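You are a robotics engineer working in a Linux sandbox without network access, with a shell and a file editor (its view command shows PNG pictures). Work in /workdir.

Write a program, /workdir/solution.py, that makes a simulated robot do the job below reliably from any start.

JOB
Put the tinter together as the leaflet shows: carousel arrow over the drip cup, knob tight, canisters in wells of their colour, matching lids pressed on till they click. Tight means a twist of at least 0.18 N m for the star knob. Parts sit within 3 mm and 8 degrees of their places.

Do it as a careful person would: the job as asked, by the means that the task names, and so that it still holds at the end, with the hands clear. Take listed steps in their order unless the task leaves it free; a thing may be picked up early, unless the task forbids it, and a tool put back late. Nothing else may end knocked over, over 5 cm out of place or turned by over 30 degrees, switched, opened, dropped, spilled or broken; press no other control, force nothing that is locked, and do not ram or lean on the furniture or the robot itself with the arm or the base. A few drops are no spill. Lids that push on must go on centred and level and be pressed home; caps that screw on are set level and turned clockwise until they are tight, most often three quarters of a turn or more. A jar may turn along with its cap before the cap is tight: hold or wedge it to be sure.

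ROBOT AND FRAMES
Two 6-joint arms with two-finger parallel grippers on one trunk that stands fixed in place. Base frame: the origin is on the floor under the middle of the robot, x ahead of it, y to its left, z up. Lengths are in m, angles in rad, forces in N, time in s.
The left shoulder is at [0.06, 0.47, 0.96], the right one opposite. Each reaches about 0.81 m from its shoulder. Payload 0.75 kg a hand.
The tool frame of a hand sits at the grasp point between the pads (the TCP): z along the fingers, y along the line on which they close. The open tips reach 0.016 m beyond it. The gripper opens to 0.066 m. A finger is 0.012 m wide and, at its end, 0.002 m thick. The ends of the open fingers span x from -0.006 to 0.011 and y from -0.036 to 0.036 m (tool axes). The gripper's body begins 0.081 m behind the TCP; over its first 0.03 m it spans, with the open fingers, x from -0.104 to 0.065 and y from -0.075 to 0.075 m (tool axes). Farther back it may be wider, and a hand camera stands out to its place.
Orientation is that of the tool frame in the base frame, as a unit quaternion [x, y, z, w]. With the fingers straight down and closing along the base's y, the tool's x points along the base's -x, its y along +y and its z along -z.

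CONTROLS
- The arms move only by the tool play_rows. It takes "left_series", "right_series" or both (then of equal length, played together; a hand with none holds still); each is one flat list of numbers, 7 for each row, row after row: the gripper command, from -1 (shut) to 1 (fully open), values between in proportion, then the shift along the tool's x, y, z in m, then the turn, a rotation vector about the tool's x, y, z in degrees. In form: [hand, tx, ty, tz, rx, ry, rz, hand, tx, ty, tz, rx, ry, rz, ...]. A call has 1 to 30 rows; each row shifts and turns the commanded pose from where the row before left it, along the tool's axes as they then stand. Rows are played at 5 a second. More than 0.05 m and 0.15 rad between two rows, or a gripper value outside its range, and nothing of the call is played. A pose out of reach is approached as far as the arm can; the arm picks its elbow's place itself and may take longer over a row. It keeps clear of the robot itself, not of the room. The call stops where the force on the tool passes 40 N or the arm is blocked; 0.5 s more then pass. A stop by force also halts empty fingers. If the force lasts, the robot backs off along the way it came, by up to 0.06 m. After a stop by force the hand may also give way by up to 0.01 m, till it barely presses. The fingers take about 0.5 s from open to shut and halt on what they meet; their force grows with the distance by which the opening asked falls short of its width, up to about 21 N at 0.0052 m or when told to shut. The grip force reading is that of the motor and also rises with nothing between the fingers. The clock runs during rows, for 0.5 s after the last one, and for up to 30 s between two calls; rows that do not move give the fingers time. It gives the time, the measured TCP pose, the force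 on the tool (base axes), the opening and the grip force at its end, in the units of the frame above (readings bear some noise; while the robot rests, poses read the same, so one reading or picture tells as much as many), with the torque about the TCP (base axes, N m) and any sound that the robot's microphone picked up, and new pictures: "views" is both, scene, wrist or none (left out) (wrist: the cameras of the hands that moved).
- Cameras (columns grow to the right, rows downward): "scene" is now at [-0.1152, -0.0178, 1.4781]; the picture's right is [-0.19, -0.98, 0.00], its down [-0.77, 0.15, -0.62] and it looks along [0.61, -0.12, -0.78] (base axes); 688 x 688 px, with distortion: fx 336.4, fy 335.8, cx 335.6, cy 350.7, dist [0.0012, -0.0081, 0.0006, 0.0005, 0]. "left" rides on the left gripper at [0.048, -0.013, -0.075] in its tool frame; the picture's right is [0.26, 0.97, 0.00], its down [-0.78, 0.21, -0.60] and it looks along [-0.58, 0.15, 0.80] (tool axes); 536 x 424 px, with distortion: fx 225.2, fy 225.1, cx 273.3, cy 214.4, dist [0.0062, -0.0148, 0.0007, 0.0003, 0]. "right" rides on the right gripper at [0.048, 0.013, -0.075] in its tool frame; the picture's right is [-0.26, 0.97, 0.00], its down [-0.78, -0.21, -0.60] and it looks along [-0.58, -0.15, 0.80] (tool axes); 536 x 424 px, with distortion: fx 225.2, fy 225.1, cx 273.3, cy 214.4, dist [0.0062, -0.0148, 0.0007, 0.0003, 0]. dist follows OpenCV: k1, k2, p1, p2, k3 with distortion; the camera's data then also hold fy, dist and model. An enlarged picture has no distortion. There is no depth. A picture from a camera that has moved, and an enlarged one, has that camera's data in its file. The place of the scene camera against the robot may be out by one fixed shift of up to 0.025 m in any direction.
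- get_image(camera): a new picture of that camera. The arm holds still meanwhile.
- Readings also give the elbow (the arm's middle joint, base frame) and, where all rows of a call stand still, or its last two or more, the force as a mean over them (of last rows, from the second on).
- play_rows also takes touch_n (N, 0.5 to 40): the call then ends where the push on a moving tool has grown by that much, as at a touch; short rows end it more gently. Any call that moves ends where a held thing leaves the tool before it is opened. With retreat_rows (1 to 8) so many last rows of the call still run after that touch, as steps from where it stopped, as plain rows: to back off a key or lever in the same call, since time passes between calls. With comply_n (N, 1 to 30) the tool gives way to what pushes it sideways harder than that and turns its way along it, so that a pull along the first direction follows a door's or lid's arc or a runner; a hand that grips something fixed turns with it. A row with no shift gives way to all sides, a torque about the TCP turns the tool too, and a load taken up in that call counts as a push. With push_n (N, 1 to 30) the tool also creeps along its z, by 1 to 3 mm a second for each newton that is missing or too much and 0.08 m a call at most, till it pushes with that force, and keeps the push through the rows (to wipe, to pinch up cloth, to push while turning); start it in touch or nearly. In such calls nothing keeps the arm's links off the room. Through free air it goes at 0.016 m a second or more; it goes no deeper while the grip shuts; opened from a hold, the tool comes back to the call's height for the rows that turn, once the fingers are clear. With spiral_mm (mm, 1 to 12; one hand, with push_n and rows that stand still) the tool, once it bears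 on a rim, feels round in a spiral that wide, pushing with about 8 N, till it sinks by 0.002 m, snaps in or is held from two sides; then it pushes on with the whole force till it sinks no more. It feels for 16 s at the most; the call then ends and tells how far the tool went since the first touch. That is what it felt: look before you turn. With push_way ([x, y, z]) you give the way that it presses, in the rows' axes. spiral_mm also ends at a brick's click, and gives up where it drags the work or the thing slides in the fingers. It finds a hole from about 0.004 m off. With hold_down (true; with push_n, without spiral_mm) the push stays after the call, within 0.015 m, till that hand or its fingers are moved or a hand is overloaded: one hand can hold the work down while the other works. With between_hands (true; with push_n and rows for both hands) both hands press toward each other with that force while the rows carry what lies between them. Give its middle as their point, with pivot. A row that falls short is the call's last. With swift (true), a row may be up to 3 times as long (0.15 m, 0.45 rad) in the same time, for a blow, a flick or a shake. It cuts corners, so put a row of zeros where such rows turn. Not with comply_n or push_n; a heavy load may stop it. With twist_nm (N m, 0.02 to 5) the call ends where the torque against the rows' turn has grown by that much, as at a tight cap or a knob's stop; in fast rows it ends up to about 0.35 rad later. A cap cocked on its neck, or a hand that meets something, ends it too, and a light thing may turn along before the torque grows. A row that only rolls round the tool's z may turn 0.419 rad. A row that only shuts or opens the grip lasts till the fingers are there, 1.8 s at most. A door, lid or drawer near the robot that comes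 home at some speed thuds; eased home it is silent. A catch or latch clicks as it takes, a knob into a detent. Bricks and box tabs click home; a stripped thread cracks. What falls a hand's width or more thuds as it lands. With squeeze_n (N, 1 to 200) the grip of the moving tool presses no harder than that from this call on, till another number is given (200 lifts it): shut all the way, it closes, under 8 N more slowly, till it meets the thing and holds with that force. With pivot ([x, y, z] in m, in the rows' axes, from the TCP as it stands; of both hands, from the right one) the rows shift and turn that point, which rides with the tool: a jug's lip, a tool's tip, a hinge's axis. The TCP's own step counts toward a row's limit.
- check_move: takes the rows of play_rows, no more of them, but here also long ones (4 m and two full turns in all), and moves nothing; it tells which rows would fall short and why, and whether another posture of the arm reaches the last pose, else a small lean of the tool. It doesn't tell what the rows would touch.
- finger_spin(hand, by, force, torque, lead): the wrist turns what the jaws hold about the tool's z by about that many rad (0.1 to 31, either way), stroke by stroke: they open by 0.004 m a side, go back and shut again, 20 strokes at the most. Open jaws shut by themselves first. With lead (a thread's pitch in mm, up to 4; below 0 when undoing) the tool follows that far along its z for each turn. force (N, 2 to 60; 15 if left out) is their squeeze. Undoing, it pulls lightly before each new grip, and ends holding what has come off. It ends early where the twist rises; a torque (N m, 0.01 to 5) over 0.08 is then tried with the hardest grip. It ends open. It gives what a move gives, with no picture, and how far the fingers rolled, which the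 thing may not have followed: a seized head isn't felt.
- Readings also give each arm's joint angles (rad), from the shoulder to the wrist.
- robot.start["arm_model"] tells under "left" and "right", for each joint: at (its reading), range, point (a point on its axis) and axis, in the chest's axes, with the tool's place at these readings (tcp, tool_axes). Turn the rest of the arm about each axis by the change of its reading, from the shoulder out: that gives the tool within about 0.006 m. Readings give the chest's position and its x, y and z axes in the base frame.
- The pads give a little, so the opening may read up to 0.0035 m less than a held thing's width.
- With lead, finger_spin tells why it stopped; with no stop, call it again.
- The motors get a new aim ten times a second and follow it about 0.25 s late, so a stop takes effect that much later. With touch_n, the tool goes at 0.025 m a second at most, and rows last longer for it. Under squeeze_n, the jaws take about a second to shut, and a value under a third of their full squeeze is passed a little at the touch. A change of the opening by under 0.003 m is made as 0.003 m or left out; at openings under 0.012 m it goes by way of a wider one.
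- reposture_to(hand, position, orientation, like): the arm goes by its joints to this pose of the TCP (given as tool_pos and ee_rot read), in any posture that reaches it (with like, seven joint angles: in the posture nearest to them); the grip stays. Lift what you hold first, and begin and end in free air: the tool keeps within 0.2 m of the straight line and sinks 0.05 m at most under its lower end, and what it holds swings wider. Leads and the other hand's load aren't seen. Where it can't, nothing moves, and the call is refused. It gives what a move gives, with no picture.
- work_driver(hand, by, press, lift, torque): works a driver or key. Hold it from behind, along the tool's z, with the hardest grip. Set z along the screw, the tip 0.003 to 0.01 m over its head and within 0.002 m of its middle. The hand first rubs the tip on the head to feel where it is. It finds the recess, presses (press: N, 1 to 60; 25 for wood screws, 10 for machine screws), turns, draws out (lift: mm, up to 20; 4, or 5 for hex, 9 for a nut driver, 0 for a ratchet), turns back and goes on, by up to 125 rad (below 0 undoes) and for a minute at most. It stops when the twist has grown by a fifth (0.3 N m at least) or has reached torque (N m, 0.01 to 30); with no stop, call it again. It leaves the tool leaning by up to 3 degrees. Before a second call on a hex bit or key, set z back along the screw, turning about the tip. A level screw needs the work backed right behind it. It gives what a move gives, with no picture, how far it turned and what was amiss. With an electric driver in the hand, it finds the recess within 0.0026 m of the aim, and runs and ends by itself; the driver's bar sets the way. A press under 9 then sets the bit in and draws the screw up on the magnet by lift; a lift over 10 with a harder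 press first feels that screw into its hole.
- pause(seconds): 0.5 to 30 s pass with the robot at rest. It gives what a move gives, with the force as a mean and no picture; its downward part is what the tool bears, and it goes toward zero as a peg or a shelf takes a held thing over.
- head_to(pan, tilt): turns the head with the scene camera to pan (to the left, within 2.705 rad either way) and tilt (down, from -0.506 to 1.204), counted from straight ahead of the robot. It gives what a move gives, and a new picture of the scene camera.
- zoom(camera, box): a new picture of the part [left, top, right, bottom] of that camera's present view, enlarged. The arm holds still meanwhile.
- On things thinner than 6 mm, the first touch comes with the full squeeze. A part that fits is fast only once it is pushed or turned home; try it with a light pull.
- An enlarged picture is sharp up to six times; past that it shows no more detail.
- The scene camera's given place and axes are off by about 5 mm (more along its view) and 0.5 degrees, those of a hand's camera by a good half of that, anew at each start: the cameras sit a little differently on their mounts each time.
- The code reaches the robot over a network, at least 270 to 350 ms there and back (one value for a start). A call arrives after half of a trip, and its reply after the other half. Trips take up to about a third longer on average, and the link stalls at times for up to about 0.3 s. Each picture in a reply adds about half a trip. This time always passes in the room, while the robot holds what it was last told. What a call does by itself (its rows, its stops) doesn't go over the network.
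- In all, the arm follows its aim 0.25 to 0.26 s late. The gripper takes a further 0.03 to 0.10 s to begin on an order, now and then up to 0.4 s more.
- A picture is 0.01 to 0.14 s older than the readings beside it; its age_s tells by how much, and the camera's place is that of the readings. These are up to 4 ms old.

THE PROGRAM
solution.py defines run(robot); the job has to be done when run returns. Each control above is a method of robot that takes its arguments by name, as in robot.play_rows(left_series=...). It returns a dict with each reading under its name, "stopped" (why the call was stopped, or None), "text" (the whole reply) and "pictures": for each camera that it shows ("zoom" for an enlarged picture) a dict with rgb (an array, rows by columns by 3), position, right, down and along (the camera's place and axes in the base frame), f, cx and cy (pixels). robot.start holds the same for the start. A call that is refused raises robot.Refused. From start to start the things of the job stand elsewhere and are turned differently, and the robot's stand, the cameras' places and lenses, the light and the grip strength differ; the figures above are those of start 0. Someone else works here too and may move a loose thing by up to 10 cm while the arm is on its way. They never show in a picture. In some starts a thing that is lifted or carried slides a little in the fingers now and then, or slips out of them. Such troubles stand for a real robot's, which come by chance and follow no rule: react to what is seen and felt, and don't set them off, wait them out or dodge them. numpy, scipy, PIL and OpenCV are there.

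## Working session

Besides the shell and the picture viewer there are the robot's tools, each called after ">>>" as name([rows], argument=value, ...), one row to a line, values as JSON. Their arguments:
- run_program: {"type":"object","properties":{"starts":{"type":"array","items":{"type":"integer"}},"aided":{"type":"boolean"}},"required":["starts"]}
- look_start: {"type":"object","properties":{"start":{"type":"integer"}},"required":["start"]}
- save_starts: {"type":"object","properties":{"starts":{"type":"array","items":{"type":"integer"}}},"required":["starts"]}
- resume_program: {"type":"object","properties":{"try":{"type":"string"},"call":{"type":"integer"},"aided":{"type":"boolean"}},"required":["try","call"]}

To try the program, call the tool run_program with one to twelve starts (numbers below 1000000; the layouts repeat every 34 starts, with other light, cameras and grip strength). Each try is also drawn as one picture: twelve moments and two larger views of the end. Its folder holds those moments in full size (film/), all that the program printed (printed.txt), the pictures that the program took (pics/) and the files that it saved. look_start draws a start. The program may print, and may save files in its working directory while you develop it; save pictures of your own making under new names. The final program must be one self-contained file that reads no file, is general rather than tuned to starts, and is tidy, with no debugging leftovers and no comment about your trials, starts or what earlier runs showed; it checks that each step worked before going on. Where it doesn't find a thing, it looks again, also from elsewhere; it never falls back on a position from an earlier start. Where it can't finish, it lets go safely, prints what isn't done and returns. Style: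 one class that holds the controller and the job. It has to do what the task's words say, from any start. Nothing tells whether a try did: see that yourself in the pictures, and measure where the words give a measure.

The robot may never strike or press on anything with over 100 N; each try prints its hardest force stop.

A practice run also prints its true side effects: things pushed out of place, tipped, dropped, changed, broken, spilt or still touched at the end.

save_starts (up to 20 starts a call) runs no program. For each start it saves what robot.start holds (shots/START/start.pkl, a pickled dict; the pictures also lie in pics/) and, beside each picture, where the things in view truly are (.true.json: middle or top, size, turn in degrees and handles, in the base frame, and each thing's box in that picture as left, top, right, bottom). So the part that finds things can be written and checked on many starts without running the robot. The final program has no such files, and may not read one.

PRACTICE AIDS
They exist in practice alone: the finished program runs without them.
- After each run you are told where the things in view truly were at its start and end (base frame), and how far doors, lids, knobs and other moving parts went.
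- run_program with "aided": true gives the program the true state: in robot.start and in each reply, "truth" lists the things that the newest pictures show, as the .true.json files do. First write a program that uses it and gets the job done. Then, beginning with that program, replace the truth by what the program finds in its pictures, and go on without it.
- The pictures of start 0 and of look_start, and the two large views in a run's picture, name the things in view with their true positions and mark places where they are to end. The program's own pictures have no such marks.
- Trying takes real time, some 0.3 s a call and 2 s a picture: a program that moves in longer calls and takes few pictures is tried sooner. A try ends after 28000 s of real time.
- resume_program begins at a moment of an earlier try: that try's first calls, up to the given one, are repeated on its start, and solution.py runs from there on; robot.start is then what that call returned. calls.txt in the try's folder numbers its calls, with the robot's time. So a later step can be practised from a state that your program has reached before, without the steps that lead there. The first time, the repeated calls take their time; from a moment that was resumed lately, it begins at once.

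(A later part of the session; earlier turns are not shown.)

```bash
cd /workdir && cat src/c_vision.py src/d_search.py
```

```text
# ---------------------------------------------------------------- edge matching

def view_of(picture):
    """An undistorted picture with its pinhole data and the camera's pose as the robot gives it."""
    focal = np.array([picture['f'], picture.get('fy', picture['f'])])
    centre = np.array([picture['cx'], picture['cy']])
    rgb = np.ascontiguousarray(picture['rgb'])
    blind = np.zeros(rgb.shape[:2], np.uint8)
    if picture.get('dist') is not None:
        lens = np.array([[focal[0], 0, centre[0]], [0, focal[1], centre[1]], [0, 0, 1]])
        dist = np.array(picture['dist'], float)
        rgb = cv2.undistort(rgb, lens, dist)
        blind = (cv2.undistort(blind + 255, lens, dist) < 250).astype(np.uint8)
    blind[[0, -1]] = blind[:, [0, -1]] = 1
    axes = np.column_stack([picture['right'], picture['down'], picture['along']])
    return Record(rgb=cv2.GaussianBlur(rgb.astype(np.float32), (0, 0), 0.6), focal=focal, centre=centre, slopes={},
                  blind=cv2.dilate(blind, np.ones((7, 7), np.uint8)),
                  given=pose(picture['position'], Rotation.from_matrix(axes).as_matrix()))


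def project(view, camera, points):
    local = carry(inverse(camera), points)
    return local[..., :2] / np.maximum(local[..., 2:], 1e-4) * view.focal + view.centre


def rays(view, camera, pixels):
    """Unit directions through the pixels."""
    flat = (np.asarray(pixels, float) - view.centre) / view.focal
    ways = np.concatenate([flat, np.ones_like(flat[..., :1])], -1) @ camera[:3, :3].T
    return ways / np.linalg.norm(ways, axis=-1, keepdims=True)


def mask_fingers(view, mount, width, pieces=(FINGER, KNUCKLE), margin=0.8 * MM):
    """Marks as blind what the fingers hide from the camera at this mount."""
    for piece in pieces:
        for side in (1, -1):
            corners = (piece * MM + [0, width / 2, 0]) * [1, side, 1]
            hull = cv2.convexHull(np.clip(project(view, mount, corners), -2e4, 2e4).astype(np.int32))
            cv2.fillConvexPoly(view.blind, hull, 1)
            cv2.polylines(view.blind, [hull], True, 1, int(4 + 20 * margin * view.focal[0]))


def tone(rgb):
    """Colour on a scale where differences don't depend on exposure or colour cast."""
    return np.log(np.asarray(rgb, np.float32) + 25)


def cast_on_shape(form, origin, ways):
    """Distance and colour of the first face that each ray meets."""
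    depth, colour = np.full(len(ways), np.inf), np.zeros((len(ways), 3))
    rows = np.arange(len(ways))
    if len(form.faces):
        cx, cy, r0, z0, r1, z1, gap_x, gap_y, gap_cos = form.faces.T
        ox, oy, oz = origin[0] - cx, origin[1] - cy, origin[2] - z0
        dx, dy, dz = ways.T[:, :, None]
        flat = z0 == z1
        slope = (r1 - r0) / np.where(flat, 1, z1 - z0)
        radius = r0 + slope * oz
        a, b = dx * dx + dy * dy - (slope * dz) ** 2, ox * dx + oy * dy - radius * slope * dz
        root = np.sqrt(b * b - a * (ox * ox + oy * oy - radius * radius))
        best = np.full(a.shape, np.inf)
        for t in ((-b - root) / a, (-b + root) / a):
            t = np.where(flat, -oz / dz, t)
            x, y = ox + t * dx, oy + t * dy
            r = np.hypot(x, y)
            share = np.where(flat, (r - r0) / (r1 - r0), (oz + t * dz) / (z1 - z0))
            met = (t > 0) & (share >= 0) & (share <= 1) & (x * gap_x + y * gap_y <= gap_cos * r)
            best = np.where(met & (t < best), t, best)
        first = best.argmin(1)
        depth, colour = best[rows, first], form.colours[first]
    for normals, offsets, colours in form.prisms:
        rate = ways @ normals.T
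        t = (offsets - normals @ origin) / rate
        enter = np.where(rate < 0, t, -np.inf)
        first = enter.argmax(1)
        enter = enter[rows, first]
        met = (enter > 0) & (enter < np.where(rate > 0, t, np.inf).min(1)) & (enter < depth)
        depth[met], colour[met] = enter[met], colours[first[met]]
    return depth, colour


def cast(bodies, origin, ways):
    """Distance, colour and index of the body (-1 for the table) that each ray meets first."""
    with np.errstate(all='ignore'):
        depth = np.where(ways[:, 2] < 0, (TABLE_Z - origin[2]) / ways[:, 2], 10.0) + 1e-4
        colour, owner = np.tile(np.array(PAINT['table'], float), (len(ways), 1)), np.full(len(ways), -1)
        for index, thing in enumerate(bodies):
            middle = carry(thing.pose, thing.shape.middle) - origin
            near = np.flatnonzero(middle @ middle - (ways @ middle) ** 2 < thing.shape.reach ** 2)
            if len(near):
                t, paint = cast_on_shape(thing.shape, carry(inverse(thing.pose), origin), ways[near] @ thing.pose[:3, :3])
                first = t < depth[near]
                depth[near[first]], colour[near[first]], owner[near[first]] = t[first], paint[first], index
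    return depth, colour, owner


def outline(form, eye, spacing):
    """Points and tangents along the edges and silhouettes of a shape, seen from eye in its own frame."""
    points, tangents = [], []
    for cx, cy, r, z, gap_x, gap_y, gap_cos in form.circles:
        angles = np.linspace(0, 2 * np.pi, int(np.clip(2 * np.pi * r / spacing, 12, 160)), endpoint=False)
        angles = angles[np.cos(angles) * gap_x + np.sin(angles) * gap_y < gap_cos - 0.03]
        c, s = np.cos(angles), np.sin(angles)
        points.append(np.c_[cx + r * c, cy + r * s, z + 0 * c])
        tangents.append(np.c_[-s, c, 0 * c])
    lines = list(form.lines)
    for cx, cy, r0, z0, r1, z1, gap_x, gap_y, gap_cos in form.faces[form.faces[:, 3] != form.faces[:, 5]]:
        cosine = (r0 + (r1 - r0) / (z1 - z0) * (eye[2] - z0)) / max(np.hypot(eye[0] - cx, eye[1] - cy), 1e-9)
        if abs(cosine) < 1:
            for angle in np.arctan2(eye[1] - cy, eye[0] - cx) + np.array([1, -1]) * np.arccos(cosine):
                c, s = np.cos(angle), np.sin(angle)
                if c * gap_x + s * gap_y < gap_cos:
                    lines.append(np.array([[cx + r0 * c, cy + r0 * s, z0], [cx + r1 * c, cy + r1 * s, z1]]))
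    for start, end in lines:
        length = np.linalg.norm(end - start)
        count = min(int(length * np.linalg.norm(np.cross(end - start, eye - start))
                        / (length * np.linalg.norm(eye - start)) / spacing), 40)
        points.append(start + np.outer((np.arange(count) + 1) / (count + 1), end - start))
        tangents.append(np.tile((end - start) / length, (count, 1)))
    return np.vstack(points), np.vstack(tangents)


def visible_edges(view, camera, bodies, wanted, pitch=5.0):
    """Edge samples of the wanted bodies that the view should show, with the change of tone across each."""
    eye, (height, width) = camera[:3, 3], view.blind.shape
    found = []
    for index in wanted:
        thing = bodies[index]
        middle = carry(inverse(camera) @ thing.pose, thing.shape.middle)
        bound = (np.maximum(view.centre, [width, height] - view.centre) / view.focal) * middle[2]
        if middle[2] < -thing.shape.reach or np.any(np.abs(middle[:2]) > bound + 2 * thing.shape.reach):
            continue
        local, tangents = outline(thing.shape, carry(inverse(thing.pose), eye), pitch * np.linalg.norm(middle) / view.focal[0])
        points = carry(thing.pose, local)
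        pixels = project(view, camera, points)
        along = project(view, camera, points + 1e-4 * tangents @ thing.pose[:3, :3].T) - pixels
        keep = np.all((pixels > 0) & (pixels < [width - 1, height - 1]), 1) & ((points - eye) @ camera[:3, 2] > 0.02)
        keep[keep] = view.blind[pixels[keep, 1].astype(int), pixels[keep, 0].astype(int)] == 0
        normals = along[keep, ::-1] * [-1, 1] / np.linalg.norm(along[keep], axis=1)[:, None]
        found.append((np.full(keep.sum(), index), local[keep], points[keep], pixels[keep], normals))
    if not found:
        found = [(np.zeros(0, int), np.zeros((0, 3)), np.zeros((0, 3)), np.zeros((0, 2)), np.zeros((0, 2)))]
    owner, local, points, pixels, normals = (np.concatenate(column) for column in zip(*found))
    sides = pixels + np.array([-1.6, -0.15, 0.15, 1.6])[:, None, None] * normals
    depth, colour, _ = cast(bodies, eye, rays(view, camera, sides.reshape(-1, 2)))
    depth, tones = depth.reshape(4, -1), tone(colour).reshape(4, -1, 3)
    distance = np.linalg.norm(points - eye, axis=1)
    change = tones[3] - tones[0]
    clean = np.linalg.norm(change - (tones[2] - tones[1]), axis=1) < 0.5 * np.linalg.norm(change, axis=1)
    keep = (depth[1:3].max(0) > distance - 0.7 * MM) & (np.abs(depth[1:3] - distance).min(0) < 4 * MM)
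    keep &= (depth.min(0) > distance - 12 * MM) & clean & (np.linalg.norm(change, axis=1) > 0.25)
    return Record(owner=owner[keep], local=local[keep], points=points[keep], pixels=pixels[keep], normals=normals[keep],
                  change=change[keep])


def some(edges, chosen):
    return Record(**{name: column[chosen] for name, column in vars(edges).items()})


def likeness(seen, expected):
    """0 to 1: how well a change of tone agrees with the expected one; shadows make brightness count for less."""
    seen, expected = (change - 0.6 * change.mean(-1, keepdims=True) for change in (seen, expected))
    size = np.linalg.norm(expected, axis=-1)
    along = np.sum(seen * expected, -1) / size
    agreement = np.clip(along / (np.linalg.norm(seen, axis=-1) + 0.01), 0, 1)
    return agreement ** 6 * np.clip(along / size / 0.5, 0, 1)


def edge_scores(view, pixels, normals, change, blur):
    """Mean likeness of the edges for each row of trial pixels (trials x edges x 2), on a blurred picture."""
    if blur not in view.slopes:
        soft = cv2.GaussianBlur(tone(view.rgb), (0, 0), blur)
        view.slopes[blur] = [cv2.Sobel(soft, cv2.CV_32F, k, 1 - k, scale=0.2 * np.hypot(blur, 1)) for k in (1, 0)]
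    scores = []
    normals = np.broadcast_to(normals, pixels.shape).astype(np.float32)
    for part in np.array_split(np.arange(len(pixels)), len(pixels) // 4000 + 1):
        where = pixels[part].astype(np.float32)
        dx, dy = (cv2.remap(slope, where, None, cv2.INTER_NEAREST) for slope in view.slopes[blur])
        scores.append(likeness(dx * normals[part, :, :1] + dy * normals[part, :, 1:], change).mean(1))
    return np.concatenate(scores)


def image_motion(view, camera, points, pivot):
    """Pixel motion (points x 2 x 6) of the points when they are shifted and turned about the pivot."""
    local = carry(inverse(camera), points)
    by_shift = np.zeros((len(points), 2, 3))
    by_shift[:, 0, 0] = by_shift[:, 1, 1] = 1
    by_shift[:, :, 2] = -local[:, :2] / local[:, 2:]
    by_shift = (by_shift * view.focal[:, None] / local[:, 2, None, None]) @ camera[:3, :3].T
    return np.concatenate([by_shift, np.cross((points - pivot)[:, None], by_shift)], 2)


def rough_step(view, camera, edges, pivot, doubt):
    """The step of these edges about the pivot that suits the picture best: a narrowing random search."""
    dice = np.random.default_rng(0)
    edges = some(edges, dice.permutation(len(edges.owner))[:220])
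    if len(edges.owner) < 8:
        return np.zeros(6)
    motion = image_motion(view, camera, edges.points, pivot) @ doubt
    reach = np.median(np.linalg.norm(motion, axis=(1, 2)))
    trials = np.vstack([np.zeros(6), 1.3 * dice.standard_normal((1200, 6))])
    for narrowing in (0.4, 0.2, 0.1, 0):
        blur = float(np.clip(2 ** np.round(np.log2(reach * (narrowing + 0.05) * 0.5)), 1, 4))
        pixels = edges.pixels + np.einsum('nij,tj->tni', motion, trials, optimize=True)
        scores = edge_scores(view, pixels, edges.normals, edges.change, blur)
        best = trials[np.argsort(-scores * np.exp(-0.01 * np.sum(trials ** 2, 1)))[:10]]
        trials = np.vstack([best, np.repeat(best, 50, 0) + narrowing * dice.standard_normal((500, 6))])
    return doubt @ best[0]


def match_edges(view, edges, reach):
    """For each sample, the offset along its normal to the likeliest edge in the picture, and its likeness."""
    if not len(edges.owner):
        return np.zeros(0), np.zeros(0)
    offsets = np.arange(-reach - 3, reach + 3.1, 0.5)
    across = edges.normals[:, None, ::-1] * [-1, 1]
    where = edges.pixels[:, None] + offsets[:, None] * edges.normals[:, None]
    profile = sum(cv2.remap(view.rgb, (where + k * across).astype(np.float32), None, cv2.INTER_LINEAR,
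                            borderMode=cv2.BORDER_REPLICATE) for k in (-1.2, 0, 1.2)) / 3
    tones = tone(profile)
    like = likeness(tones[:, 10:-2] - tones[:, 2:-10], edges.change[:, None])
    rise = np.sum((profile[:, 2:] - profile[:, :-2]) * edges.change[:, None], 2)
    before, here, after = rise[:, 4:-6], rise[:, 5:-5], rise[:, 6:-4]
    peak = (here >= before) & (here > after) & (here > 0)
    offsets = offsets[6:-6]
    strength = np.sqrt(np.abs(here) / (np.abs(here).max(1, keepdims=True) + 1e-6))
    best = np.argmax(peak * like * strength / (1 + (offsets / reach) ** 2), 1)
    at = np.arange(len(best)), best
    bend = np.minimum(before[at] + after[at] - 2 * here[at], -1e-6)
    return offsets[best] + np.clip(0.25 * (before[at] - after[at]) / bend, -0.5, 0.5), like[at] * peak[at]


def fit(views, camera, camera_spread, bodies, spreads, reaches=(5, 3, 2)):
    """Refines the camera's pose and those of the bodies in spreads (index -> spread) on the views' edges.

    Bodies are changed in place and get .seen (edge samples) and .support (the share that matched).
    Returns the camera's pose and its covariance."""
    wanted = list(spreads)
    scale = block_diag(camera_spread, *spreads.values())
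    starts, camera_start = [bodies[i].pose for i in wanted], camera
    state = np.zeros(len(scale))
    for reach in reaches:
        rows, gaps, likes, owners = [np.zeros((0, len(scale)))], [[]], [[]], [[]]
        for view in views:
            edges = visible_edges(view, camera, bodies, wanted)
            gap, like = match_edges(view, edges, reach)
            row = np.zeros((len(gap), len(scale)))
            row[:, :6] = -np.einsum('ni,nij->nj', edges.normals, image_motion(view, camera, edges.points, camera[:3, 3]))
            for k, index in enumerate(wanted, 1):
                own = edges.owner == index
                motion = image_motion(view, camera, edges.points[own], bodies[index].pose[:3, 3])
                row[own, 6 * k:6 * k + 6] = np.einsum('ni,nij->nj', edges.normals[own], motion)
            for column, part in zip((rows, gaps, likes, owners), (row @ scale, gap, like, edges.owner)):
                column.append(part)
        rows, gaps, likes, owners = map(np.concatenate, (rows, gaps, likes, owners))
        step = np.zeros(len(scale))
        for width in np.geomspace(reach, max(0.2 * reach, 0.5), 6):
            weights = likes * (likes > 0.15) / (1 + ((gaps - rows @ step) / width) ** 2) ** 2
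            system = (rows.T * weights) @ rows + np.eye(len(scale))
            step = np.linalg.solve(system, rows.T @ (weights * gaps) - state)
        state += step
        moves = (scale @ state).reshape(-1, 6)
        camera = nudged(camera_start, moves[0])
        for index, start, move in zip(wanted, starts, moves[1:]):
            bodies[index].pose = nudged(start, move)
    good = (np.abs(gaps - rows @ step) < 1.0) & (likes > 0.25)
    for index in wanted:
        own = owners == index
        bodies[index].seen, bodies[index].support = own.sum(), good[own].sum() / max(own.sum(), 1)
    return camera, camera_spread @ np.linalg.inv(system)[:6, :6] @ camera_spread.T


def find_mount(view, mount, width):
    """The camera's true pose in the tool frame, from the outline of the fingers, and the share that matched."""
    aloft = pose([0, 0, 2], rotation([np.pi, 0, 0]))
    fingers = [body(name, aloft @ pose([0, side * width / 2, 0])) for name, side in (('finger', 1), ('other finger', -1))]
    mask_fingers(view, mount, width, [KNUCKLE], 3 * MM)
    camera, _ = fit([view], aloft @ mount, spread(2, 2, 2, .2, .2, .2), fingers, dict.fromkeys((0, 1), FIXED),
                    reaches=(12, 6, 3, 2))
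    return inverse(aloft) @ camera, min(finger.support for finger in fingers)


# ---------------------------------------------------------------- finding parts on the table

def panorama(views):
    """One wide view from several enlargements by the same camera."""
    first = views[0]
    camera, corners = first.given, []
    for view in views:
        height, width = view.blind.shape
        ways = rays(view, view.given, [(0, 0), (width, 0), (0, height), (width, height)])
        corners.append(project(first, camera, camera[:3, 3] + ways))
    low, high = np.min(corners, (0, 1)), np.max(corners, (0, 1))
    width, height = (high - low).astype(int)
    whole = Record(rgb=np.zeros((height, width, 3), np.float32), blind=np.ones((height, width), np.uint8),
                   focal=first.focal, centre=first.centre - low, given=camera, slopes={})
    for view, corner in zip(views, corners):
        frame = np.float32([(0, 0), (1, 0), (0, 1), (1, 1)]) * np.float32(view.blind.shape[::-1])
        warp = cv2.getPerspectiveTransform(frame, np.float32(corner - low))
        new = (cv2.warpPerspective(1 - view.blind, warp, (width, height)) > 0) & (whole.blind > 0)
        rgb = cv2.warpPerspective(view.rgb, warp, (width, height))
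        if np.any(whole.blind == 0):
            both = (cv2.warpPerspective(1 - view.blind, warp, (width, height)) > 0) & ~new
            rgb *= whole.rgb[both].mean(0) / rgb[both].mean(0) if both.any() else 1
        whole.rgb[new], whole.blind[new] = rgb[new], 0
    return whole


def table_spots(pitch, ahead=(0.22, 0.86), aside=(-0.72, 0.60)):
    x, y = np.meshgrid(np.arange(*ahead, pitch), np.arange(*aside, pitch))
    return np.c_[x.ravel(), y.ravel(), np.full(x.size, TABLE_Z)]


def tint(rgb):
    """Hue and brightness, on scales where a difference of 1 means another paint."""
    rgb = np.asarray(rgb, np.float32) + 12
    light = rgb.sum(-1, keepdims=True)
    return np.concatenate([rgb / light / 0.1, np.log(light) / 0.75], -1)


def resemblance(seen, expected):
    """0 to 1: how alike two tints are."""
    return 1 / (1 + 0.7 * np.sum((seen - expected) ** 2, -1)) ** 2


def sampled(image, pixels):
    column, row = np.moveaxis(np.clip(pixels + 0.5, 0, np.array(image.shape[1::-1]) - 1).astype(int), -1, 0)
    return image[row, column]


def balance(view, camera):
    """Gives the view its tints, corrected for exposure and colour cast by the colour of the table."""
    rgb = np.where(view.blind[..., None], np.nan, view.rgb)
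    table = np.nanmedian(sampled(rgb, project(view, camera, table_spots(0.01, (0.28, 0.7), (-0.5, 0.4)))), 0)
    view.tints = tint(rgb * (PAINT['table'] / table))


def patch_round(view, camera, thing, count=56):
    """A square grid of pixels that covers the body."""
    middle = carry(thing.pose, thing.shape.middle)
    half = 1.2 * thing.shape.reach * view.focal[0] / carry(inverse(camera), middle)[2]
    steps = np.linspace(-half, half, count)
    return project(view, camera, middle) + np.stack(np.meshgrid(steps, steps), -1).reshape(-1, 2)


def telling(tints):
    """Which of these tints can be told from the table's."""
    return resemblance(tints, tint(PAINT['table'])) < 0.5


def swatches(view, camera, thing, count=56):
    """Points on a body, the more the more telling its paint, points just round it, and the tints expected there."""
    ways = rays(view, camera, patch_round(view, camera, thing, count))
    depth, colour, owner = cast([thing], camera[:3, 3], ways)
    apart, nearest = distance_transform_edt(owner.reshape(count, count) < 0, return_indices=True)
    points = camera[:3, 3] + ways * depth.reshape(count, count)[tuple(nearest)].reshape(-1, 1)
    dice, tints = np.random.default_rng(0), tint(colour)
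    weights = telling(tints) * (1 - resemblance(tints, tint(PAINT['table']))) ** 2
    inside = dice.choice(len(ways), (24, 3), p=weights / weights.sum(dtype=float))
    chosen = np.c_[inside, dice.choice(np.flatnonzero((apart > 1.5) & (apart < 4)), 24)].ravel()
    return points[chosen], tints[chosen]


def likely_poses(view, camera, name, rest, yaws, spots):
    """Yields poses on the table for a shape that rests like this, first those whose colours best suit the picture.

    A yaw of None stands for a round shape."""
    eye, scored = camera[:3, 3], []
    bearings = np.arctan2(*(spots - eye)[:, 1::-1].T)
    middle = np.linalg.norm(project(view, camera, spots) - np.array(view.blind.shape[::-1]) / 2, axis=1).argmin()
    for yaw in yaws:
        turns = bearings if yaw is None else np.full(len(spots), yaw)
        stand = upright(spots[middle], turns[middle])
        points, tints = swatches(view, camera, body(name, stand @ rest))
        left = np.arange(len(spots))
        for used in (16, len(points)):
            left = left[:len(spots) // 15 + 200] if used > 16 else left
            x, y, z = carry(inverse(stand), points[:used]).T
            c, s = np.cos(turns[left, None]), np.sin(turns[left, None])
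            places = spots[left, None] + np.stack([c * x - s * y, s * x + c * y, z + 0 * c], -1)
            alike = resemblance(sampled(view.tints, project(view, camera, places)), tints[:used])
            shown = np.sum(~np.isnan(alike), 1)
            scores = np.nansum(np.log(0.05 + alike), 1) / np.maximum(shown, 1) - 9 * (shown < 0.35 * used)
            left, scores = left[np.argsort(-scores)], np.sort(scores)[::-1]
        scored.append(np.c_[scores, spots[left], turns[left]])
    scored = np.vstack(scored)
    while len(scored):
        best = scored[scored[:, 0].argmax()]
        yield upright(best[1:4], best[4]) @ rest
        scored = scored[np.linalg.norm(scored[:, 1:4] - best[1:4], axis=1) > 0.022]


def best_turn(view, camera, known, thing):
    """The pose of a body, turned about its own axis to where its edges best suit the picture."""
    scores = {}
    for turn in np.arange(0, TURN_PERIOD[thing.kind], 7.5 * DEG):
        trial = body(thing.name, thing.pose @ upright([0, 0, 0], turn))
        edges = visible_edges(view, camera, known + [trial], [len(known)], 2.5)
        gaps, likes = match_edges(view, edges, 3)
        scores[turn] = np.sum(likes / (1 + (gaps / 2) ** 2) - 0.2)
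    return thing.pose @ upright([0, 0, 0], max(scores, key=scores.get))


def colour_support(view, camera, bodies, index):
    """How well the picture shows the body's colours where they differ from the table's."""
    pixels = patch_round(view, camera, bodies[index], 40)
    _, colour, owner = cast(bodies, camera[:3, 3], rays(view, camera, pixels))
    seen = sampled(view.tints, pixels)
    own = (owner == index) & telling(tint(colour)) & ~np.isnan(seen[:, 0])
    return resemblance(seen[own], tint(colour[own])).sum() / max(own.sum(), 5)


def search(view, camera, known, name, count=1, rest=np.eye(4), spots=None):
    """Bodies of this name that the view shows on the table beside the known ones, the likeliest first."""
    kind, large = name.split()[-1], SHAPES[name].reach > 0.08
    if spots is None:
        spots = table_spots(0.007, (0.6, 0.86), (-0.25, 0.35)) if kind == 'leaflet' else table_spots(0.007 if large else 0.003)
    yaws = {'leaflet': range(-20, 21, 5), 'base': range(-40, 41, 10), 'carousel': range(0, 360, 20)}.get(kind)
    if yaws is None and tilt_of(rest) > 0.3:
        yaws = range(0, 360, 15)
    found, doubt = [], spread(12, 12, 0, 0, 0, 6) if large else spread(3, 3, 0, 0, 0, 5)
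    frames = likely_poses(view, camera, name, rest, [None] if yaws is None else np.array(yaws) * DEG, spots)
    free = (frame for frame in frames if not any(clash(body(name, frame), other) for other in known))
    for frame in islice(free, 2 * count + 3):
        thing = body(name, frame)
        bodies, index = known + [thing], len(known)
        if large:
            edges = visible_edges(view, camera, bodies, [index], 3)
            thing.pose = nudged(frame, rough_step(view, camera, edges, frame[:3, 3], doubt))
        fit([view], camera, FIXED, bodies, {index: doubt}, (6, 3, 2))
        if yaws is None and kind in TURN_PERIOD and thing.support > 0.3:
            thing.pose = best_turn(view, camera, known, thing)
            fit([view], camera, FIXED, bodies, {index: doubt}, (3, 2))
        thing.score = thing.support * min(thing.seen / 25, 1) * colour_support(view, camera, bodies, index)
        found.append(thing)
    chosen = []
    for thing in sorted(found, key=lambda other: -other.score):
        if len(chosen) < count and thing.score > (0.05 if large else 0.15) and not any(clash(thing, other) for other in known + chosen):
            chosen.append(thing)
    return chosen


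def clash(one, other):
    """Whether the middle of one body lies within the other's bounds, or nearly."""
    gaps = carry(inverse(other.pose) @ one.pose, one.shape.middle * UP) - other.shape.middle
    return np.all(np.abs(gaps) < other.shape.half * [0.7, 0.7, 1] + [0.008, 0.008, one.shape.half[2]])
```

```bash
cd /workdir && cat src/e_arm.py src/f_plan.py
```

```text
# ---------------------------------------------------------------- arm geometry

TRUNK_FRONT, TRUNK_TOP = 0.21, 0.845
SOFTNESS = np.array([15, 2.8, 3.0, 14, 8, 0]) * 1e-3
FRICTION = np.array([5, 3, 7, 2.4, 1.9, 4.7]) * 1e-3
FIRST_DOUBT = block_diag(np.eye(6) * 2.3 * DEG, spread(14, 14, 5, .7, .7, .7), spread(1.5, 1.5, 1.5, .7, .7, .7)) ** 2
DRIFT = block_diag(np.eye(6) * 0.04 * DEG, spread(.5, .5, .4, 0, 0, 0), spread(0, 0, 0, .08, .08, .08)) ** 2


def about_y(angle):
    c, s = np.cos(angle), np.sin(angle)
    return np.array([[c, 0, s], [0, 1, 0], [-s, 0, c]])


def about_z(angle):
    c, s = np.cos(angle), np.sin(angle)
    return np.array([[c, -s, 0], [s, c, 0], [0, 0, 1]])


def leaning(heading, lean):
    """Tool axes for fingers that lean out toward the heading and close level, the camera on top."""
    return about_z(heading + np.pi) @ about_y(np.pi + lean)


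def linkage(model, chest):
    """Lengths and limits of an arm from the robot's own model; its dummy third joint is left out."""
    points, at = np.array(model['point']), model['at']
    upper = points[3] - points[1]
    return Record(shoulder=points[1] + chest, sense=np.sign(model['axis'][0][2]), upper=np.linalg.norm(upper),
                  crook=np.arcsin(np.cross(UP, upper) @ model['axis'][1] / np.linalg.norm(upper)) - at[1],
                  fore=np.linalg.norm(points[5] - points[3]), hand=np.linalg.norm(model['tcp'] - points[5]),
                  limits=np.delete(model['range'], 2, 0))


def forward(link, q):
    """Tool pose, elbow and wrist for six joint angles."""
    waist = about_z(link.sense * q[0])
    elbow = link.shoulder + waist @ about_y(q[1] + link.crook) @ UP * link.upper
    fore = waist @ about_y(q[1] + q[2])
    wrist = elbow + fore @ UP * link.fore
    axes = fore @ about_z(link.sense * q[3]) @ about_y(q[4]) @ about_z(link.sense * q[5])
    return pose(wrist + axes @ UP * link.hand, axes), elbow, wrist


def joints_for(link, tool):
    """Joint angles for a tool pose, one set for each way to hold the wrist; none if it is out of reach."""
    reach = tool[:3, 3] - tool[:3, 2] * link.hand - link.shoulder
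    span = np.linalg.norm(reach)
    if not 0.12 < span < link.upper + link.fore:
        return []
    waist, slope = np.arctan2(reach[1], reach[0]), np.arccos(reach[2] / span)
    upper = slope - np.arccos((span ** 2 + link.upper ** 2 - link.fore ** 2) / (2 * span * link.upper))
    fore = slope + np.arccos((span ** 2 + link.fore ** 2 - link.upper ** 2) / (2 * span * link.fore))
    rest = (about_z(waist) @ about_y(fore)).T @ tool[:3, :3]
    rolls = link.sense * np.array([np.arctan2(rest[1, 2], rest[0, 2]), np.arctan2(rest[2, 1], -rest[2, 0])])
    start, pitch = [link.sense * waist, upper - link.crook, fore - upper + link.crook], np.arccos(np.clip(rest[2, 2], -1, 1))
    return [np.array([*start, rolls[0], pitch, rolls[1]]),
            np.array([*start, wrapped(rolls[0] + np.pi), -pitch, wrapped(rolls[1] + np.pi)])]


def nearest(postures, like):
    if not postures:
        raise RuntimeError('a pose is out of reach')
    return min((like + wrapped(q - like) for q in postures), key=lambda q: np.abs(q - like).sum())


def true_tool(arm, q, error=None):
    """Where the tool truly is at these readings, given the errors of the joints, the mounting and the hand."""
    error = arm.error if error is None else error
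    return nudged(forward(arm.link, q + error[:6])[0], error[6:12], arm.link.shoulder) @ nudged(np.eye(4), error[12:])


def readings_for(arm, tool):
    """The joint readings at which the tool truly has this pose."""
    mounting = nudged(np.eye(4), arm.error[6:12], arm.link.shoulder)
    nominal = inverse(mounting) @ tool @ inverse(nudged(np.eye(4), arm.error[12:]))
    return [q - arm.error[:6] for q in joints_for(arm.link, nominal)]


def calibrate(arm, slopes, camera, covariance):
    """Kalman update of the arm's errors from where its camera was found to be."""
    expected = slopes @ arm.doubt @ slopes.T
    gain = arm.doubt @ slopes.T @ np.linalg.inv(expected)
    for _ in range(3):
        arm.error = arm.error + gain @ step_between(true_tool(arm, arm.joints) @ arm.mount, camera)
    arm.doubt = arm.doubt - gain @ (expected - covariance) @ gain.T


def give_and_friction(link, q, load):
    """How far the soft joints give under gravity and a downward load on the tool, and how far friction holds them back."""
    def energy(angles):
        tool, elbow, wrist = forward(link, angles)
        hand = 0.8 * (wrist[2] + 0.08 * tool[2, 2]) + 0.12 * carry(tool, (-0.05, 0, -0.11))[2]
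        return 9.81 * (0.75 * elbow[2] + 0.35 * wrist[2] + hand) + load * tool[2, 3]

    torques = (energy(q) - np.array([energy(q + change) for change in 1e-4 * np.eye(6)])) / 1e-4
    return SOFTNESS * torques, FRICTION + [0, 1.27e-3 * abs(torques[1]), 0, 0, 0, 0]


def awkwardness(link, q):
    """A cost for nearness to joint limits, a straight elbow or a straight wrist; infinite if too near."""
    margins = np.minimum(q - link.limits[:, 0], link.limits[:, 1] - q)
    margins = np.r_[margins - 0.06, q[2] - link.crook - 0.3, abs(q[4]) - 0.2]
    return np.sum((0.08 / (margins + 0.04)) ** 2) if margins.min() > 0 else np.inf


# ---------------------------------------------------------------- room for the hand

def skin(corners, pitch):
    """Points over the faces of the convex solid round the corners (mm)."""
    points = []
    for triangle in corners[ConvexHull(corners).simplices]:
        count = int(np.ptp(triangle, axis=0).max() / pitch * 2) + 1
        points += [np.array([i, j, count - i - j]) @ triangle / count for i in range(count + 1) for j in range(count + 1 - i)]
    cells = np.unique(np.round(np.array(points) / pitch), axis=0, return_index=True)[1]
    return np.vstack([corners, np.array(points)[cells]]) * MM


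FINGER_SKIN = np.vstack([skin(FINGER, 9), skin(KNUCKLE, 14)])
HAND_SKIN = np.vstack([skin(np.array(list(product(*sides)), float), 16) for sides in (
    [(-35, 35), (-85, 85), (-130, -68)], [(-104, -30), (-30, 30), (-140, -81)], [(30, 65), (-40, 40), (-115, -75)])])
PAD = np.array([4, 0, 10]) * MM


def hand_points(arm, q, opening):
    """Points (x, y, z, radius) that fill out the hand and the forearm.

    The fingertips count as a little higher than they are: they are meant to come near what a part stands on."""
    tool = true_tool(arm, q)
    fingers = np.vstack([(FINGER_SKIN + [0, opening / 2, 0]) * [1, side, 1] for side in (1, -1)])
    raised = np.outer(np.clip(0.4 * fingers[:, 2] + 4 * MM, 0, 8 * MM), UP)
    points = np.vstack([carry(tool, fingers) + raised, carry(tool, HAND_SKIN)])
    _, elbow, wrist = forward(arm.link, q + arm.error[:6])
    limb = np.vstack([np.linspace(elbow, wrist, 9), np.linspace(wrist, carry(tool, [0, 0, -0.13]), 3)])
    return np.vstack([np.c_[points, np.zeros(len(points))], np.c_[limb, np.full(len(limb), 0.045)]])


def gaps_to(bodies, points):
    """The least distance of the points (x, y, z, radius) from each body, then from the table and the trunk.

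    The room under the carousel counts as taken, since hands come from above."""
    places, radii = points[:, :3], points[:, 3]
    gaps = np.full(len(bodies), 0.05)
    for index, thing in enumerate(bodies):
        local = carry(inverse(thing.pose), places)
        near = np.all(np.abs(local - thing.shape.middle) < thing.shape.half + 0.05 + radii[:, None], 1)
        if near.any():
            x, y, z = local[near].T[:, :, None]
            cx, cy, r0, z0, r1, z1 = thing.shape.faces[thing.shape.faces[:, 5] > thing.shape.faces[:, 3], :6].T
            below = z0 - z - (0.07 if thing.kind == 'carousel' else 0)
            apart = [np.maximum(np.hypot(x - cx, y - cy) - np.maximum(r0, r1), np.maximum(below, z - z1))]
            apart += [np.max(local[near] @ normals.T - offsets, 1)[:, None] for normals, offsets, _ in thing.shape.prisms]
            gaps[index] = min(0.05, np.min(np.hstack(apart).min(1) - radii[near]))
    trunk = np.maximum(places[:, 0] - TRUNK_FRONT, places[:, 2] - TRUNK_TOP)
    return np.r_[gaps, np.min(places[:, 2] - radii) - TABLE_Z, np.min(trunk - radii)]


# ---------------------------------------------------------------- choosing grasps

def handling(height, width, mouths, period=None, weight=0.2):
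    """How a kind of part is taken (mm, N): the height and width at which it is gripped, the heights over its seat at
    which it has to enter something, and the turn after which it looks the same to the fingers (None if it is round)."""
    return Record(height=height * MM, width=width * MM, mouths=np.array(mouths) * MM, period=period, weight=weight)


HANDLING = {
    'cup': handling(22, 45.6, [4.7]), 'carousel': handling(26, 36, [55, 38, 6.6], 360 * DEG, weight=3.7),
    'spacer': handling(9, 30, [21, 4]), 'knob': handling(22, 31.6, [4.6]),
    'canister': handling(67, 46, [10.6], 360 * DEG, weight=0.7), 'stirrer': handling(97, 10, [70]),
    'lid': handling(11, 48, [44, 6]), 'plunger': handling(97, 18.8, [55])}
LEANS, HEADINGS = np.arange(0, 61, 10) * DEG, np.arange(0, 360, 10) * DEG
JAW_ROOM, HOVER, LIFT, RACK_DEPTH, KNOB_PITCH = 16 * MM, 20 * MM, 45 * MM, 24 * MM, 1.25 * MM
STOCK = {'carousel': 1, 'base': 1, 'leaflet': 1, **{f'{paint} {kind}': 1 for kind in ('canister', 'lid') for paint in WELL_ANGLES},
         'cup': 1, 'stirrer': 4, 'plunger': 4, 'knob': 1, 'spacer': 1}
FURNITURE = ('base', 'leaflet', 'rack')
LOOSE, SEATED, UNSURE = spread(1.2, 1.2, 0, 0, 0, 3), spread(.5, .5, 0, 0, 0, .5), spread(1, 1, 2, 1, 1, 1)


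def play_of(thing):
    """How far a thing may be from where the map has it; a stirrer shows too little in its canister to be corrected."""
    if thing.seat:
        return FIXED if thing.kind == 'stirrer' else SEATED
    return SEATED if thing.kind == 'base' else LOOSE


def grasp_on(kind, lean, heading):
    """The tool's pose in the frame of the part that it holds."""
    axes = leaning(heading, lean)
    return pose(HANDLING[kind].height * UP - axes @ PAD, axes)


def grasps_at(arm, kind, frame, rise, obstacles, leans=LEANS):
    """Rows (cost, lean, heading, six joints) for the ways to hold a part at the frame and to lift it by rise."""
    rows = []
    obstacles = [other for other in obstacles
                 if np.linalg.norm(other.pose[:2, 3] - frame[:2, 3]) < 0.25 + other.shape.reach]
    for lean, heading in product(leans, HEADINGS):
        tool = frame @ grasp_on(kind, lean, heading)
        high = readings_for(arm, shifted(tool, rise * UP))
        for q in readings_for(arm, tool) if high else []:
            cost = max(awkwardness(arm.link, q), awkwardness(arm.link, nearest(high, q)))
            if cost < np.inf:
                gaps = gaps_to(obstacles, hand_points(arm, q, HANDLING[kind].width + JAW_ROOM))
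                if gaps.min() > 3 * MM:
                    cost += np.sum((7 * MM / gaps) ** 2) + ((abs(lean) - 30 * DEG) / (25 * DEG)) ** 2
                    rows.append([cost, lean, heading, *q])
    return np.array(rows).reshape(-1, 9)


def best_pair(takes, puts, period):
    """The cheapest way to take a part that also serves to put it down: cost, take, put.

    Without a period the part may be put down at any turn."""
    if not len(takes) or not len(puts):
        return np.inf, None, None
    change = takes[:, None] - puts
    costs = takes[:, :1] + puts[:, 0] + 0.15 * np.sum(change[..., 6:] ** 2, -1)
    costs[np.abs(change[..., 1]) > DEG] = np.inf
    if period:
        costs[np.abs(wrapped(change[..., 2])) > DEG] = np.inf
    take, put = np.unravel_index(costs.argmin(), costs.shape)
    return costs[take, put], takes[take], puts[put]


def seat_on(host, name, wayside=False):
    """Where a part of this name belongs on its host, and how deep it enters there."""
    kind, angle = name.split()[-1], WELL_ANGLES.get(name.split()[0], 0)
    place = {'cup': (RING_OFFSET, 0, 8), 'carousel': (0, 0, 70), 'spacer': (0, 0, 34), 'knob': (0, 0, 120.4),
             'canister': (WELL_RADIUS * np.cos(angle), WELL_RADIUS * np.sin(angle), 6.4),
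             'stirrer': (0, 0, 4), 'lid': (0, 0, 67.8), 'plunger': (BARREL_OFFSET, 0, 3)}[kind]
    return Record(wayside=wayside, host=host, local=upright(np.array(place) * MM, angle * (kind == 'canister')), mouths=HANDLING[kind].mouths)


def finished_top(base):
    """The carousel and what stands on it, as they will be at the end."""
    bodies = [body('carousel', base.pose @ seat_on(base, 'carousel').local)]
    for paint in WELL_ANGLES:
        canister = body(paint + ' canister', bodies[0].pose @ seat_on(bodies[0], paint + ' canister').local)
        bodies += [canister] + [body(name, canister.pose @ seat_on(canister, name).local) for name in ('stirrer', paint + ' lid', 'plunger')]
    return bodies


def footprint(part):
    """The radius within which a part stays, however it is turned."""
    return np.max(np.abs(part.shape.middle[:2]) + part.shape.half[:2])
```

```bash
cd /workdir && cat src/g_robot.py
```

```text
# ---------------------------------------------------------------- the robot and its job

class Assembler:
    """Drives both arms, keeps the map of the table and works through the leaflet."""

    def __init__(self, robot):
        self.robot, self.things, self.arms = robot, [], []
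        self.scene_error = np.eye(4)
        start = robot.start
        for name, side in (('left', 1), ('right', -1)):
            self.arms.append(Record(
                name=name, link=linkage(start['arm_model'][name], np.array(start['chest position'])),
                rest=pose([0.34, 0.48 * side, 1.08], leaning(-50 * DEG * side, 45 * DEG)), parked=False,
                mount=inverse(self.read_tool(start, name)) @ view_of(start['pictures'][name]).given,
                error=np.zeros(18), doubt=FIRST_DOUBT, bias=np.zeros(6), aim=None, jaws=1.0, held=None, grip=None))
        self.note(start)

    # ---- moving

    @staticmethod
    def read_tool(reply, name):
        return pose(reply[name + '_tool_pos'], Rotation.from_quat(reply[name + '_ee_rot']).as_matrix())

    def note(self, reply):
        """Takes the readings of a reply."""
        for arm in self.arms:
            rough = np.delete(reply[arm.name + '_joint angles'], 2)
            arm.joints = nearest(joints_for(arm.link, self.read_tool(reply, arm.name)) or [rough], rough)
            arm.width = reply[arm.name + '_gripper_width']
            self.follow(arm)
        return reply

    @staticmethod
    def follow(arm):
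        arm.tool = true_tool(arm, arm.joints)
        if arm.held:
            arm.held.pose = arm.tool @ arm.grip

    @staticmethod
    def aim_for(arm, q, way, push=0.0):
        """The joints to command so that the arm, moving this way and pushing down so hard, comes to rest at q."""
        give, friction = give_and_friction(arm.link, q, (HANDLING[arm.held.kind].weight if arm.held else 0) - push)
        return q - give + friction * np.clip(way / 2e-3, -1, 1) + arm.bias

    @staticmethod
    def rows_to(arm, joints):
        """Rows that take the commanded pose to that of these joints."""
        start, goal, rows = arm.aim, forward(arm.link, joints)[0], []
        step = step_between(start, goal)
        count = int(max(np.linalg.norm(step[:3]) / 0.045, np.linalg.norm(step[3:]) / 0.145)) + 1
        for share in np.arange(1, count + 1) / count:
            change = inverse(arm.aim) @ nudged(start, step * share)
            rows.append([arm.jaws, *change[:3, 3], *rotation_vector(change) / DEG])
            arm.aim = nudged(start, step * share)
        return rows

    def moved(self, arm, reply):
        """Takes the reply to a move, and notices if the part has left the fingers."""
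        self.note(reply)
        arm.parked = False
        if reply['stopped']:
            self.say('STOP', reply['stopped'])  # dev
            arm.aim = forward(arm.link, self.aim_for(arm, arm.joints, np.zeros(6)))[0]
        if arm.held and ('left the tool' in (reply['stopped'] or '') or arm.width < HANDLING[arm.held.kind].width - 6 * MM):
            part, arm.held = arm.held, None
            raise RuntimeError(f'the {part.name} slipped out of the fingers')
        return reply

    def play(self, arm, rows, **options):
        for first in range(0, len(rows), 30):
            series = [float(value) for row in rows[first:first + 30] for value in row]
            reply = self.moved(arm, self.robot.play_rows(**{arm.name + '_series': series}, **options))
            if reply['stopped']:
                break
        return reply

    def glide(self, arm, *goals, pace=0.02, push=0.0, free=True, **options):
        """Moves the tool through the goals on straight lines, by pace for each row. In free air it learns from the miss."""
        tool, q, rows = arm.tool, arm.joints, []
        for goal in goals:
            step = step_between(tool, goal)
            count = int(max(np.linalg.norm(step[:3]) / pace, np.linalg.norm(step[3:]) / 0.125)) + 1
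            for share in np.arange(1, count + 1) / count:
                before, q = q, nearest(readings_for(arm, nudged(tool, step * share)), q)
                rows += self.rows_to(arm, self.aim_for(arm, q, (q - before) * count, push))
            tool = goal
        reply = self.play(arm, rows + [[arm.jaws, 0, 0, 0, 0, 0, 0]], **options)
        self.trace('glide', arm, q, (q - before) * count, free, goal)  # dev
        if free:
            if reply['stopped']:
                raise RuntimeError(f'the {arm.name} arm was stopped: {reply["stopped"]}')
            arm.bias = arm.bias + 0.3 * np.clip(q - arm.joints, -0.01, 0.01)
        return reply

    def set_jaws(self, arm, width, **options):
        arm.jaws = float(np.clip((width + 0.3 * MM) / (33 * MM) - 1, -1, 1)) if width else -1.0
        return self.play(arm, [[arm.jaws, 0, 0, 0, 0, 0, 0]], **options)

    def swing(self, arm, q):
        """Goes to q on a straight line of the joints; by rows where the robot finds no way by itself."""
        aim = self.aim_for(arm, q, q - arm.joints)
        tool = forward(arm.link, aim)[0]
        try:
            reply = self.robot.reposture_to(hand=arm.name, position=tool[:3, 3].tolist(), like=np.insert(aim, 2, 0).tolist(),
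                                            orientation=Rotation.from_matrix(tool[:3, :3]).as_quat().tolist())
            arm.aim = tool
            self.moved(arm, reply)
        except self.robot.Refused:
            self.say('refused', arm.joints * 10, q * 10)  # dev
            path = np.linspace(arm.joints, q, int(np.abs(q - arm.joints).max() / 0.1) + 2)[1:]
            reply = self.play(arm, [row for stop in path for row in self.rows_to(arm, self.aim_for(arm, stop, q - arm.joints))])
        if reply['stopped'] or np.linalg.norm(step_between(true_tool(arm, q), arm.tool)[:3]) > 0.03:
            raise RuntimeError(f'the {arm.name} arm was held up: {reply["stopped"]}')

    def room_at(self, arm, q):
        """The least gap between the arm, with what it holds, and anything else."""
        points = hand_points(arm, q, arm.width)
        if arm.held:
            rims = carry(true_tool(arm, q) @ arm.grip, outline(arm.held.shape, UP, 10 * MM)[0])
            points = np.vstack([points, np.c_[rims, np.zeros(len(rims))]])
        return gaps_to([thing for thing in self.things if thing is not arm.held], points).min()

    @staticmethod
    def raised(arm, q, height):
        """Joints with the tool this much higher: straight up where the arm reaches, else by lifting its shoulder."""
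        for lift in np.linspace(0, height / 0.6, 5):
            tool = true_tool(arm, q - lift * np.eye(6)[1])
            postures = readings_for(arm, pose(true_tool(arm, q)[:3, 3] + height * UP, tool[:3, :3]))
            if postures and awkwardness(arm.link, nearest(postures, q)) < np.inf and np.abs(nearest(postures, q) - q).max() < 1:
                return nearest(postures, q)
        return q - height / 0.6 * np.eye(6)[1]

    def travel(self, arm, goal):
        """Goes to the joints of the goal, by way of raised places where that is needed to pass over everything."""
        start = arm.joints
        ends = [(true_tool(arm, q)[:2, 3], self.room_at(arm, q)) for q in (start, goal)]

        def clear(q):
            place = true_tool(arm, q)[:2, 3]
            wanted = min(0.75 * room - MM + 0.25 * max(np.linalg.norm(place - end) - 0.02, 0) for end, room in ends)
            return self.room_at(arm, q) > min(wanted, 0.028)

        for first, last in sorted(product((0, 0.04, 0.08, 0.13, 0.2, 0.3), repeat=2), key=lambda pair: sum(pair) + max(pair)):
            stops = [start] + [self.raised(arm, q, height) for q, height in ((start, first), (goal, last)) if height] + [goal]
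            path = [q for a, b in zip(stops, stops[1:]) for q in np.linspace(a, b, int(np.abs(b - a).sum() / 0.06) + 2)]
            if all(clear(q) for q in path):
                self.say('  travel', first, last)  # dev
                for q in stops[1:]:
                    self.swing(arm, q)
                return
        raise RuntimeError(f'the {arm.name} arm has no free way')

    def park(self, arm):
        if not arm.parked:
            self.travel(arm, min(readings_for(arm, arm.rest), key=lambda q: abs(q[3])))
            arm.parked = True

    # ---- seeing

    def picture(self, camera, box=None):
        if box is None:
            return view_of(self.robot.get_image(camera=camera)['pictures'][camera])
        return view_of(self.robot.zoom(camera=camera, box=[float(edge) for edge in box])['pictures']['zoom'])

    def table_view(self):
        """The table as the scene camera shows it, in three enlargements."""
        wide = view_of(self.robot.start['pictures']['scene'])
        half, size = 0.36 * wide.focal[0], np.array(wide.blind.shape[::-1])
        middles = np.clip(project(wide, wide.given, [(0.5, y, 0.78) for y in (-0.05, 0.3, -0.4)]), half, size - half)
        return panorama([self.picture('scene', [*middle - half, *middle + half]) for middle in middles])

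    def named(self, name):
        return [thing for thing in self.things if thing.name == name]

    def survey(self):
        """Maps the table with both arms out of the way: keeps what is still in its place and seeks the rest."""
        for arm in self.arms:
            self.park(arm)
        view = self.table_view()
        camera = self.scene_error @ view.given
        balance(view, camera)
        if self.things:
            poses = [thing.pose for thing in self.things]
            spreads = dict.fromkeys(range(len(self.things)), LOOSE)
            camera, _ = fit([view], camera, spread(1, 1, 1, .1, .1, .1), self.things, spreads, (3, 2))
            kept = []
            for index, (thing, frame) in enumerate(zip(self.things, poses)):
                score = thing.support * colour_support(view, camera, self.things, index)
                self.say('  survey', thing.name, int(thing.seen), thing.support, score, step_between(frame, thing.pose) * 1e3)  # dev
                if thing.kind in FURNITURE or thing.seat or score > 0.12:
                    kept.append(thing)
            self.things = kept
        for name, count in STOCK.items():
            missing = count - len(self.named(name))
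            if missing:
                self.things += search(view, camera, self.things, name, missing, pose(UP * 6 * MM * (name == 'plunger')))
            if name in ('base', 'spacer') and not self.named('rack'):
                spreads = dict.fromkeys(range(len(self.things)), spread(20, 20, 0, 0, 0, 5))
                camera, _ = fit([view], camera, spread(0, 0, 15, .5, .5, 0), self.things, spreads, (5, 4, 3, 2))
        if not self.named('rack'):
            places = np.array([plunger.pose[:2, 3] for plunger in self.named('plunger')])
            along = np.linalg.svd(places - places.mean(0))[2][0]
            self.things.append(body('rack', upright([*places.mean(0), TABLE_Z], np.arctan2(along[1], along[0]) + np.pi / 2)))
        self.scene_error = camera @ inverse(view.given)
        self.shown('survey', view, camera)  # dev

    def find_camera(self, arm):
        """Finds how the hand's camera sits, and then where the arm truly is."""
        view = self.picture(arm.name)
        mount, support = find_mount(view, arm.mount, arm.width)
        self.say('mount', arm.name, step_between(arm.mount, mount) * 1e3, support)  # dev
        arm.mount = mount
        self.look(arm)

    def look(self, arm, unsure=None):
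        """Corrects the arm, the things in view and the held part's place in the fingers from the hand's camera.

        The height and tilt of the unsure part are measured too."""
        view = self.picture(arm.name)
        mask_fingers(view, arm.mount, arm.width)
        camera = arm.tool @ arm.mount
        arm.doubt = arm.doubt + DRIFT
        slopes = np.transpose([step_between(camera, true_tool(arm, arm.joints, arm.error + change) @ arm.mount)
                               for change in 1e-5 * np.eye(18)]) / 1e-5
        doubt = np.linalg.cholesky(slopes @ arm.doubt @ slopes.T)
        spreads = {index: UNSURE if thing is unsure else play_of(thing) for index, thing in enumerate(self.things)
                   if thing is not arm.held and thing.kind != 'leaflet'}
        before = camera  # dev
        if np.linalg.norm(doubt[:3]) > 2 * MM:
            edges = visible_edges(view, camera, self.things, spreads)
            camera = nudged(camera, -rough_step(view, camera, edges, camera[:3, 3], doubt))
            if arm.held:
                arm.held.pose = camera @ inverse(arm.mount) @ arm.grip
        camera, covariance = fit([view], camera, doubt, self.things, spreads, (7, 4, 2, 2))
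        calibrate(arm, slopes, camera, covariance)
        self.follow(arm)
        slid = np.zeros(6)  # dev
        if arm.held:
            part = arm.held
            old = part.pose  # dev
            axes = np.column_stack([np.cross(arm.tool[:3, 1], part.pose[:3, 2]), arm.tool[:3, 1], part.pose[:3, 2]])
            slide = spread(1.5, .4, 1, .3, 1, 2, axes, -HANDLING[part.kind].height * part.pose[:3, 2])
            fit([view], camera, FIXED, self.things, {self.things.index(part): slide}, (7, 4, 2, 2))
            arm.grip = inverse(arm.tool) @ part.pose
            slid = step_between(old, part.pose)  # dev
        self.looked(arm, [view], before, camera, slid)  # dev
```

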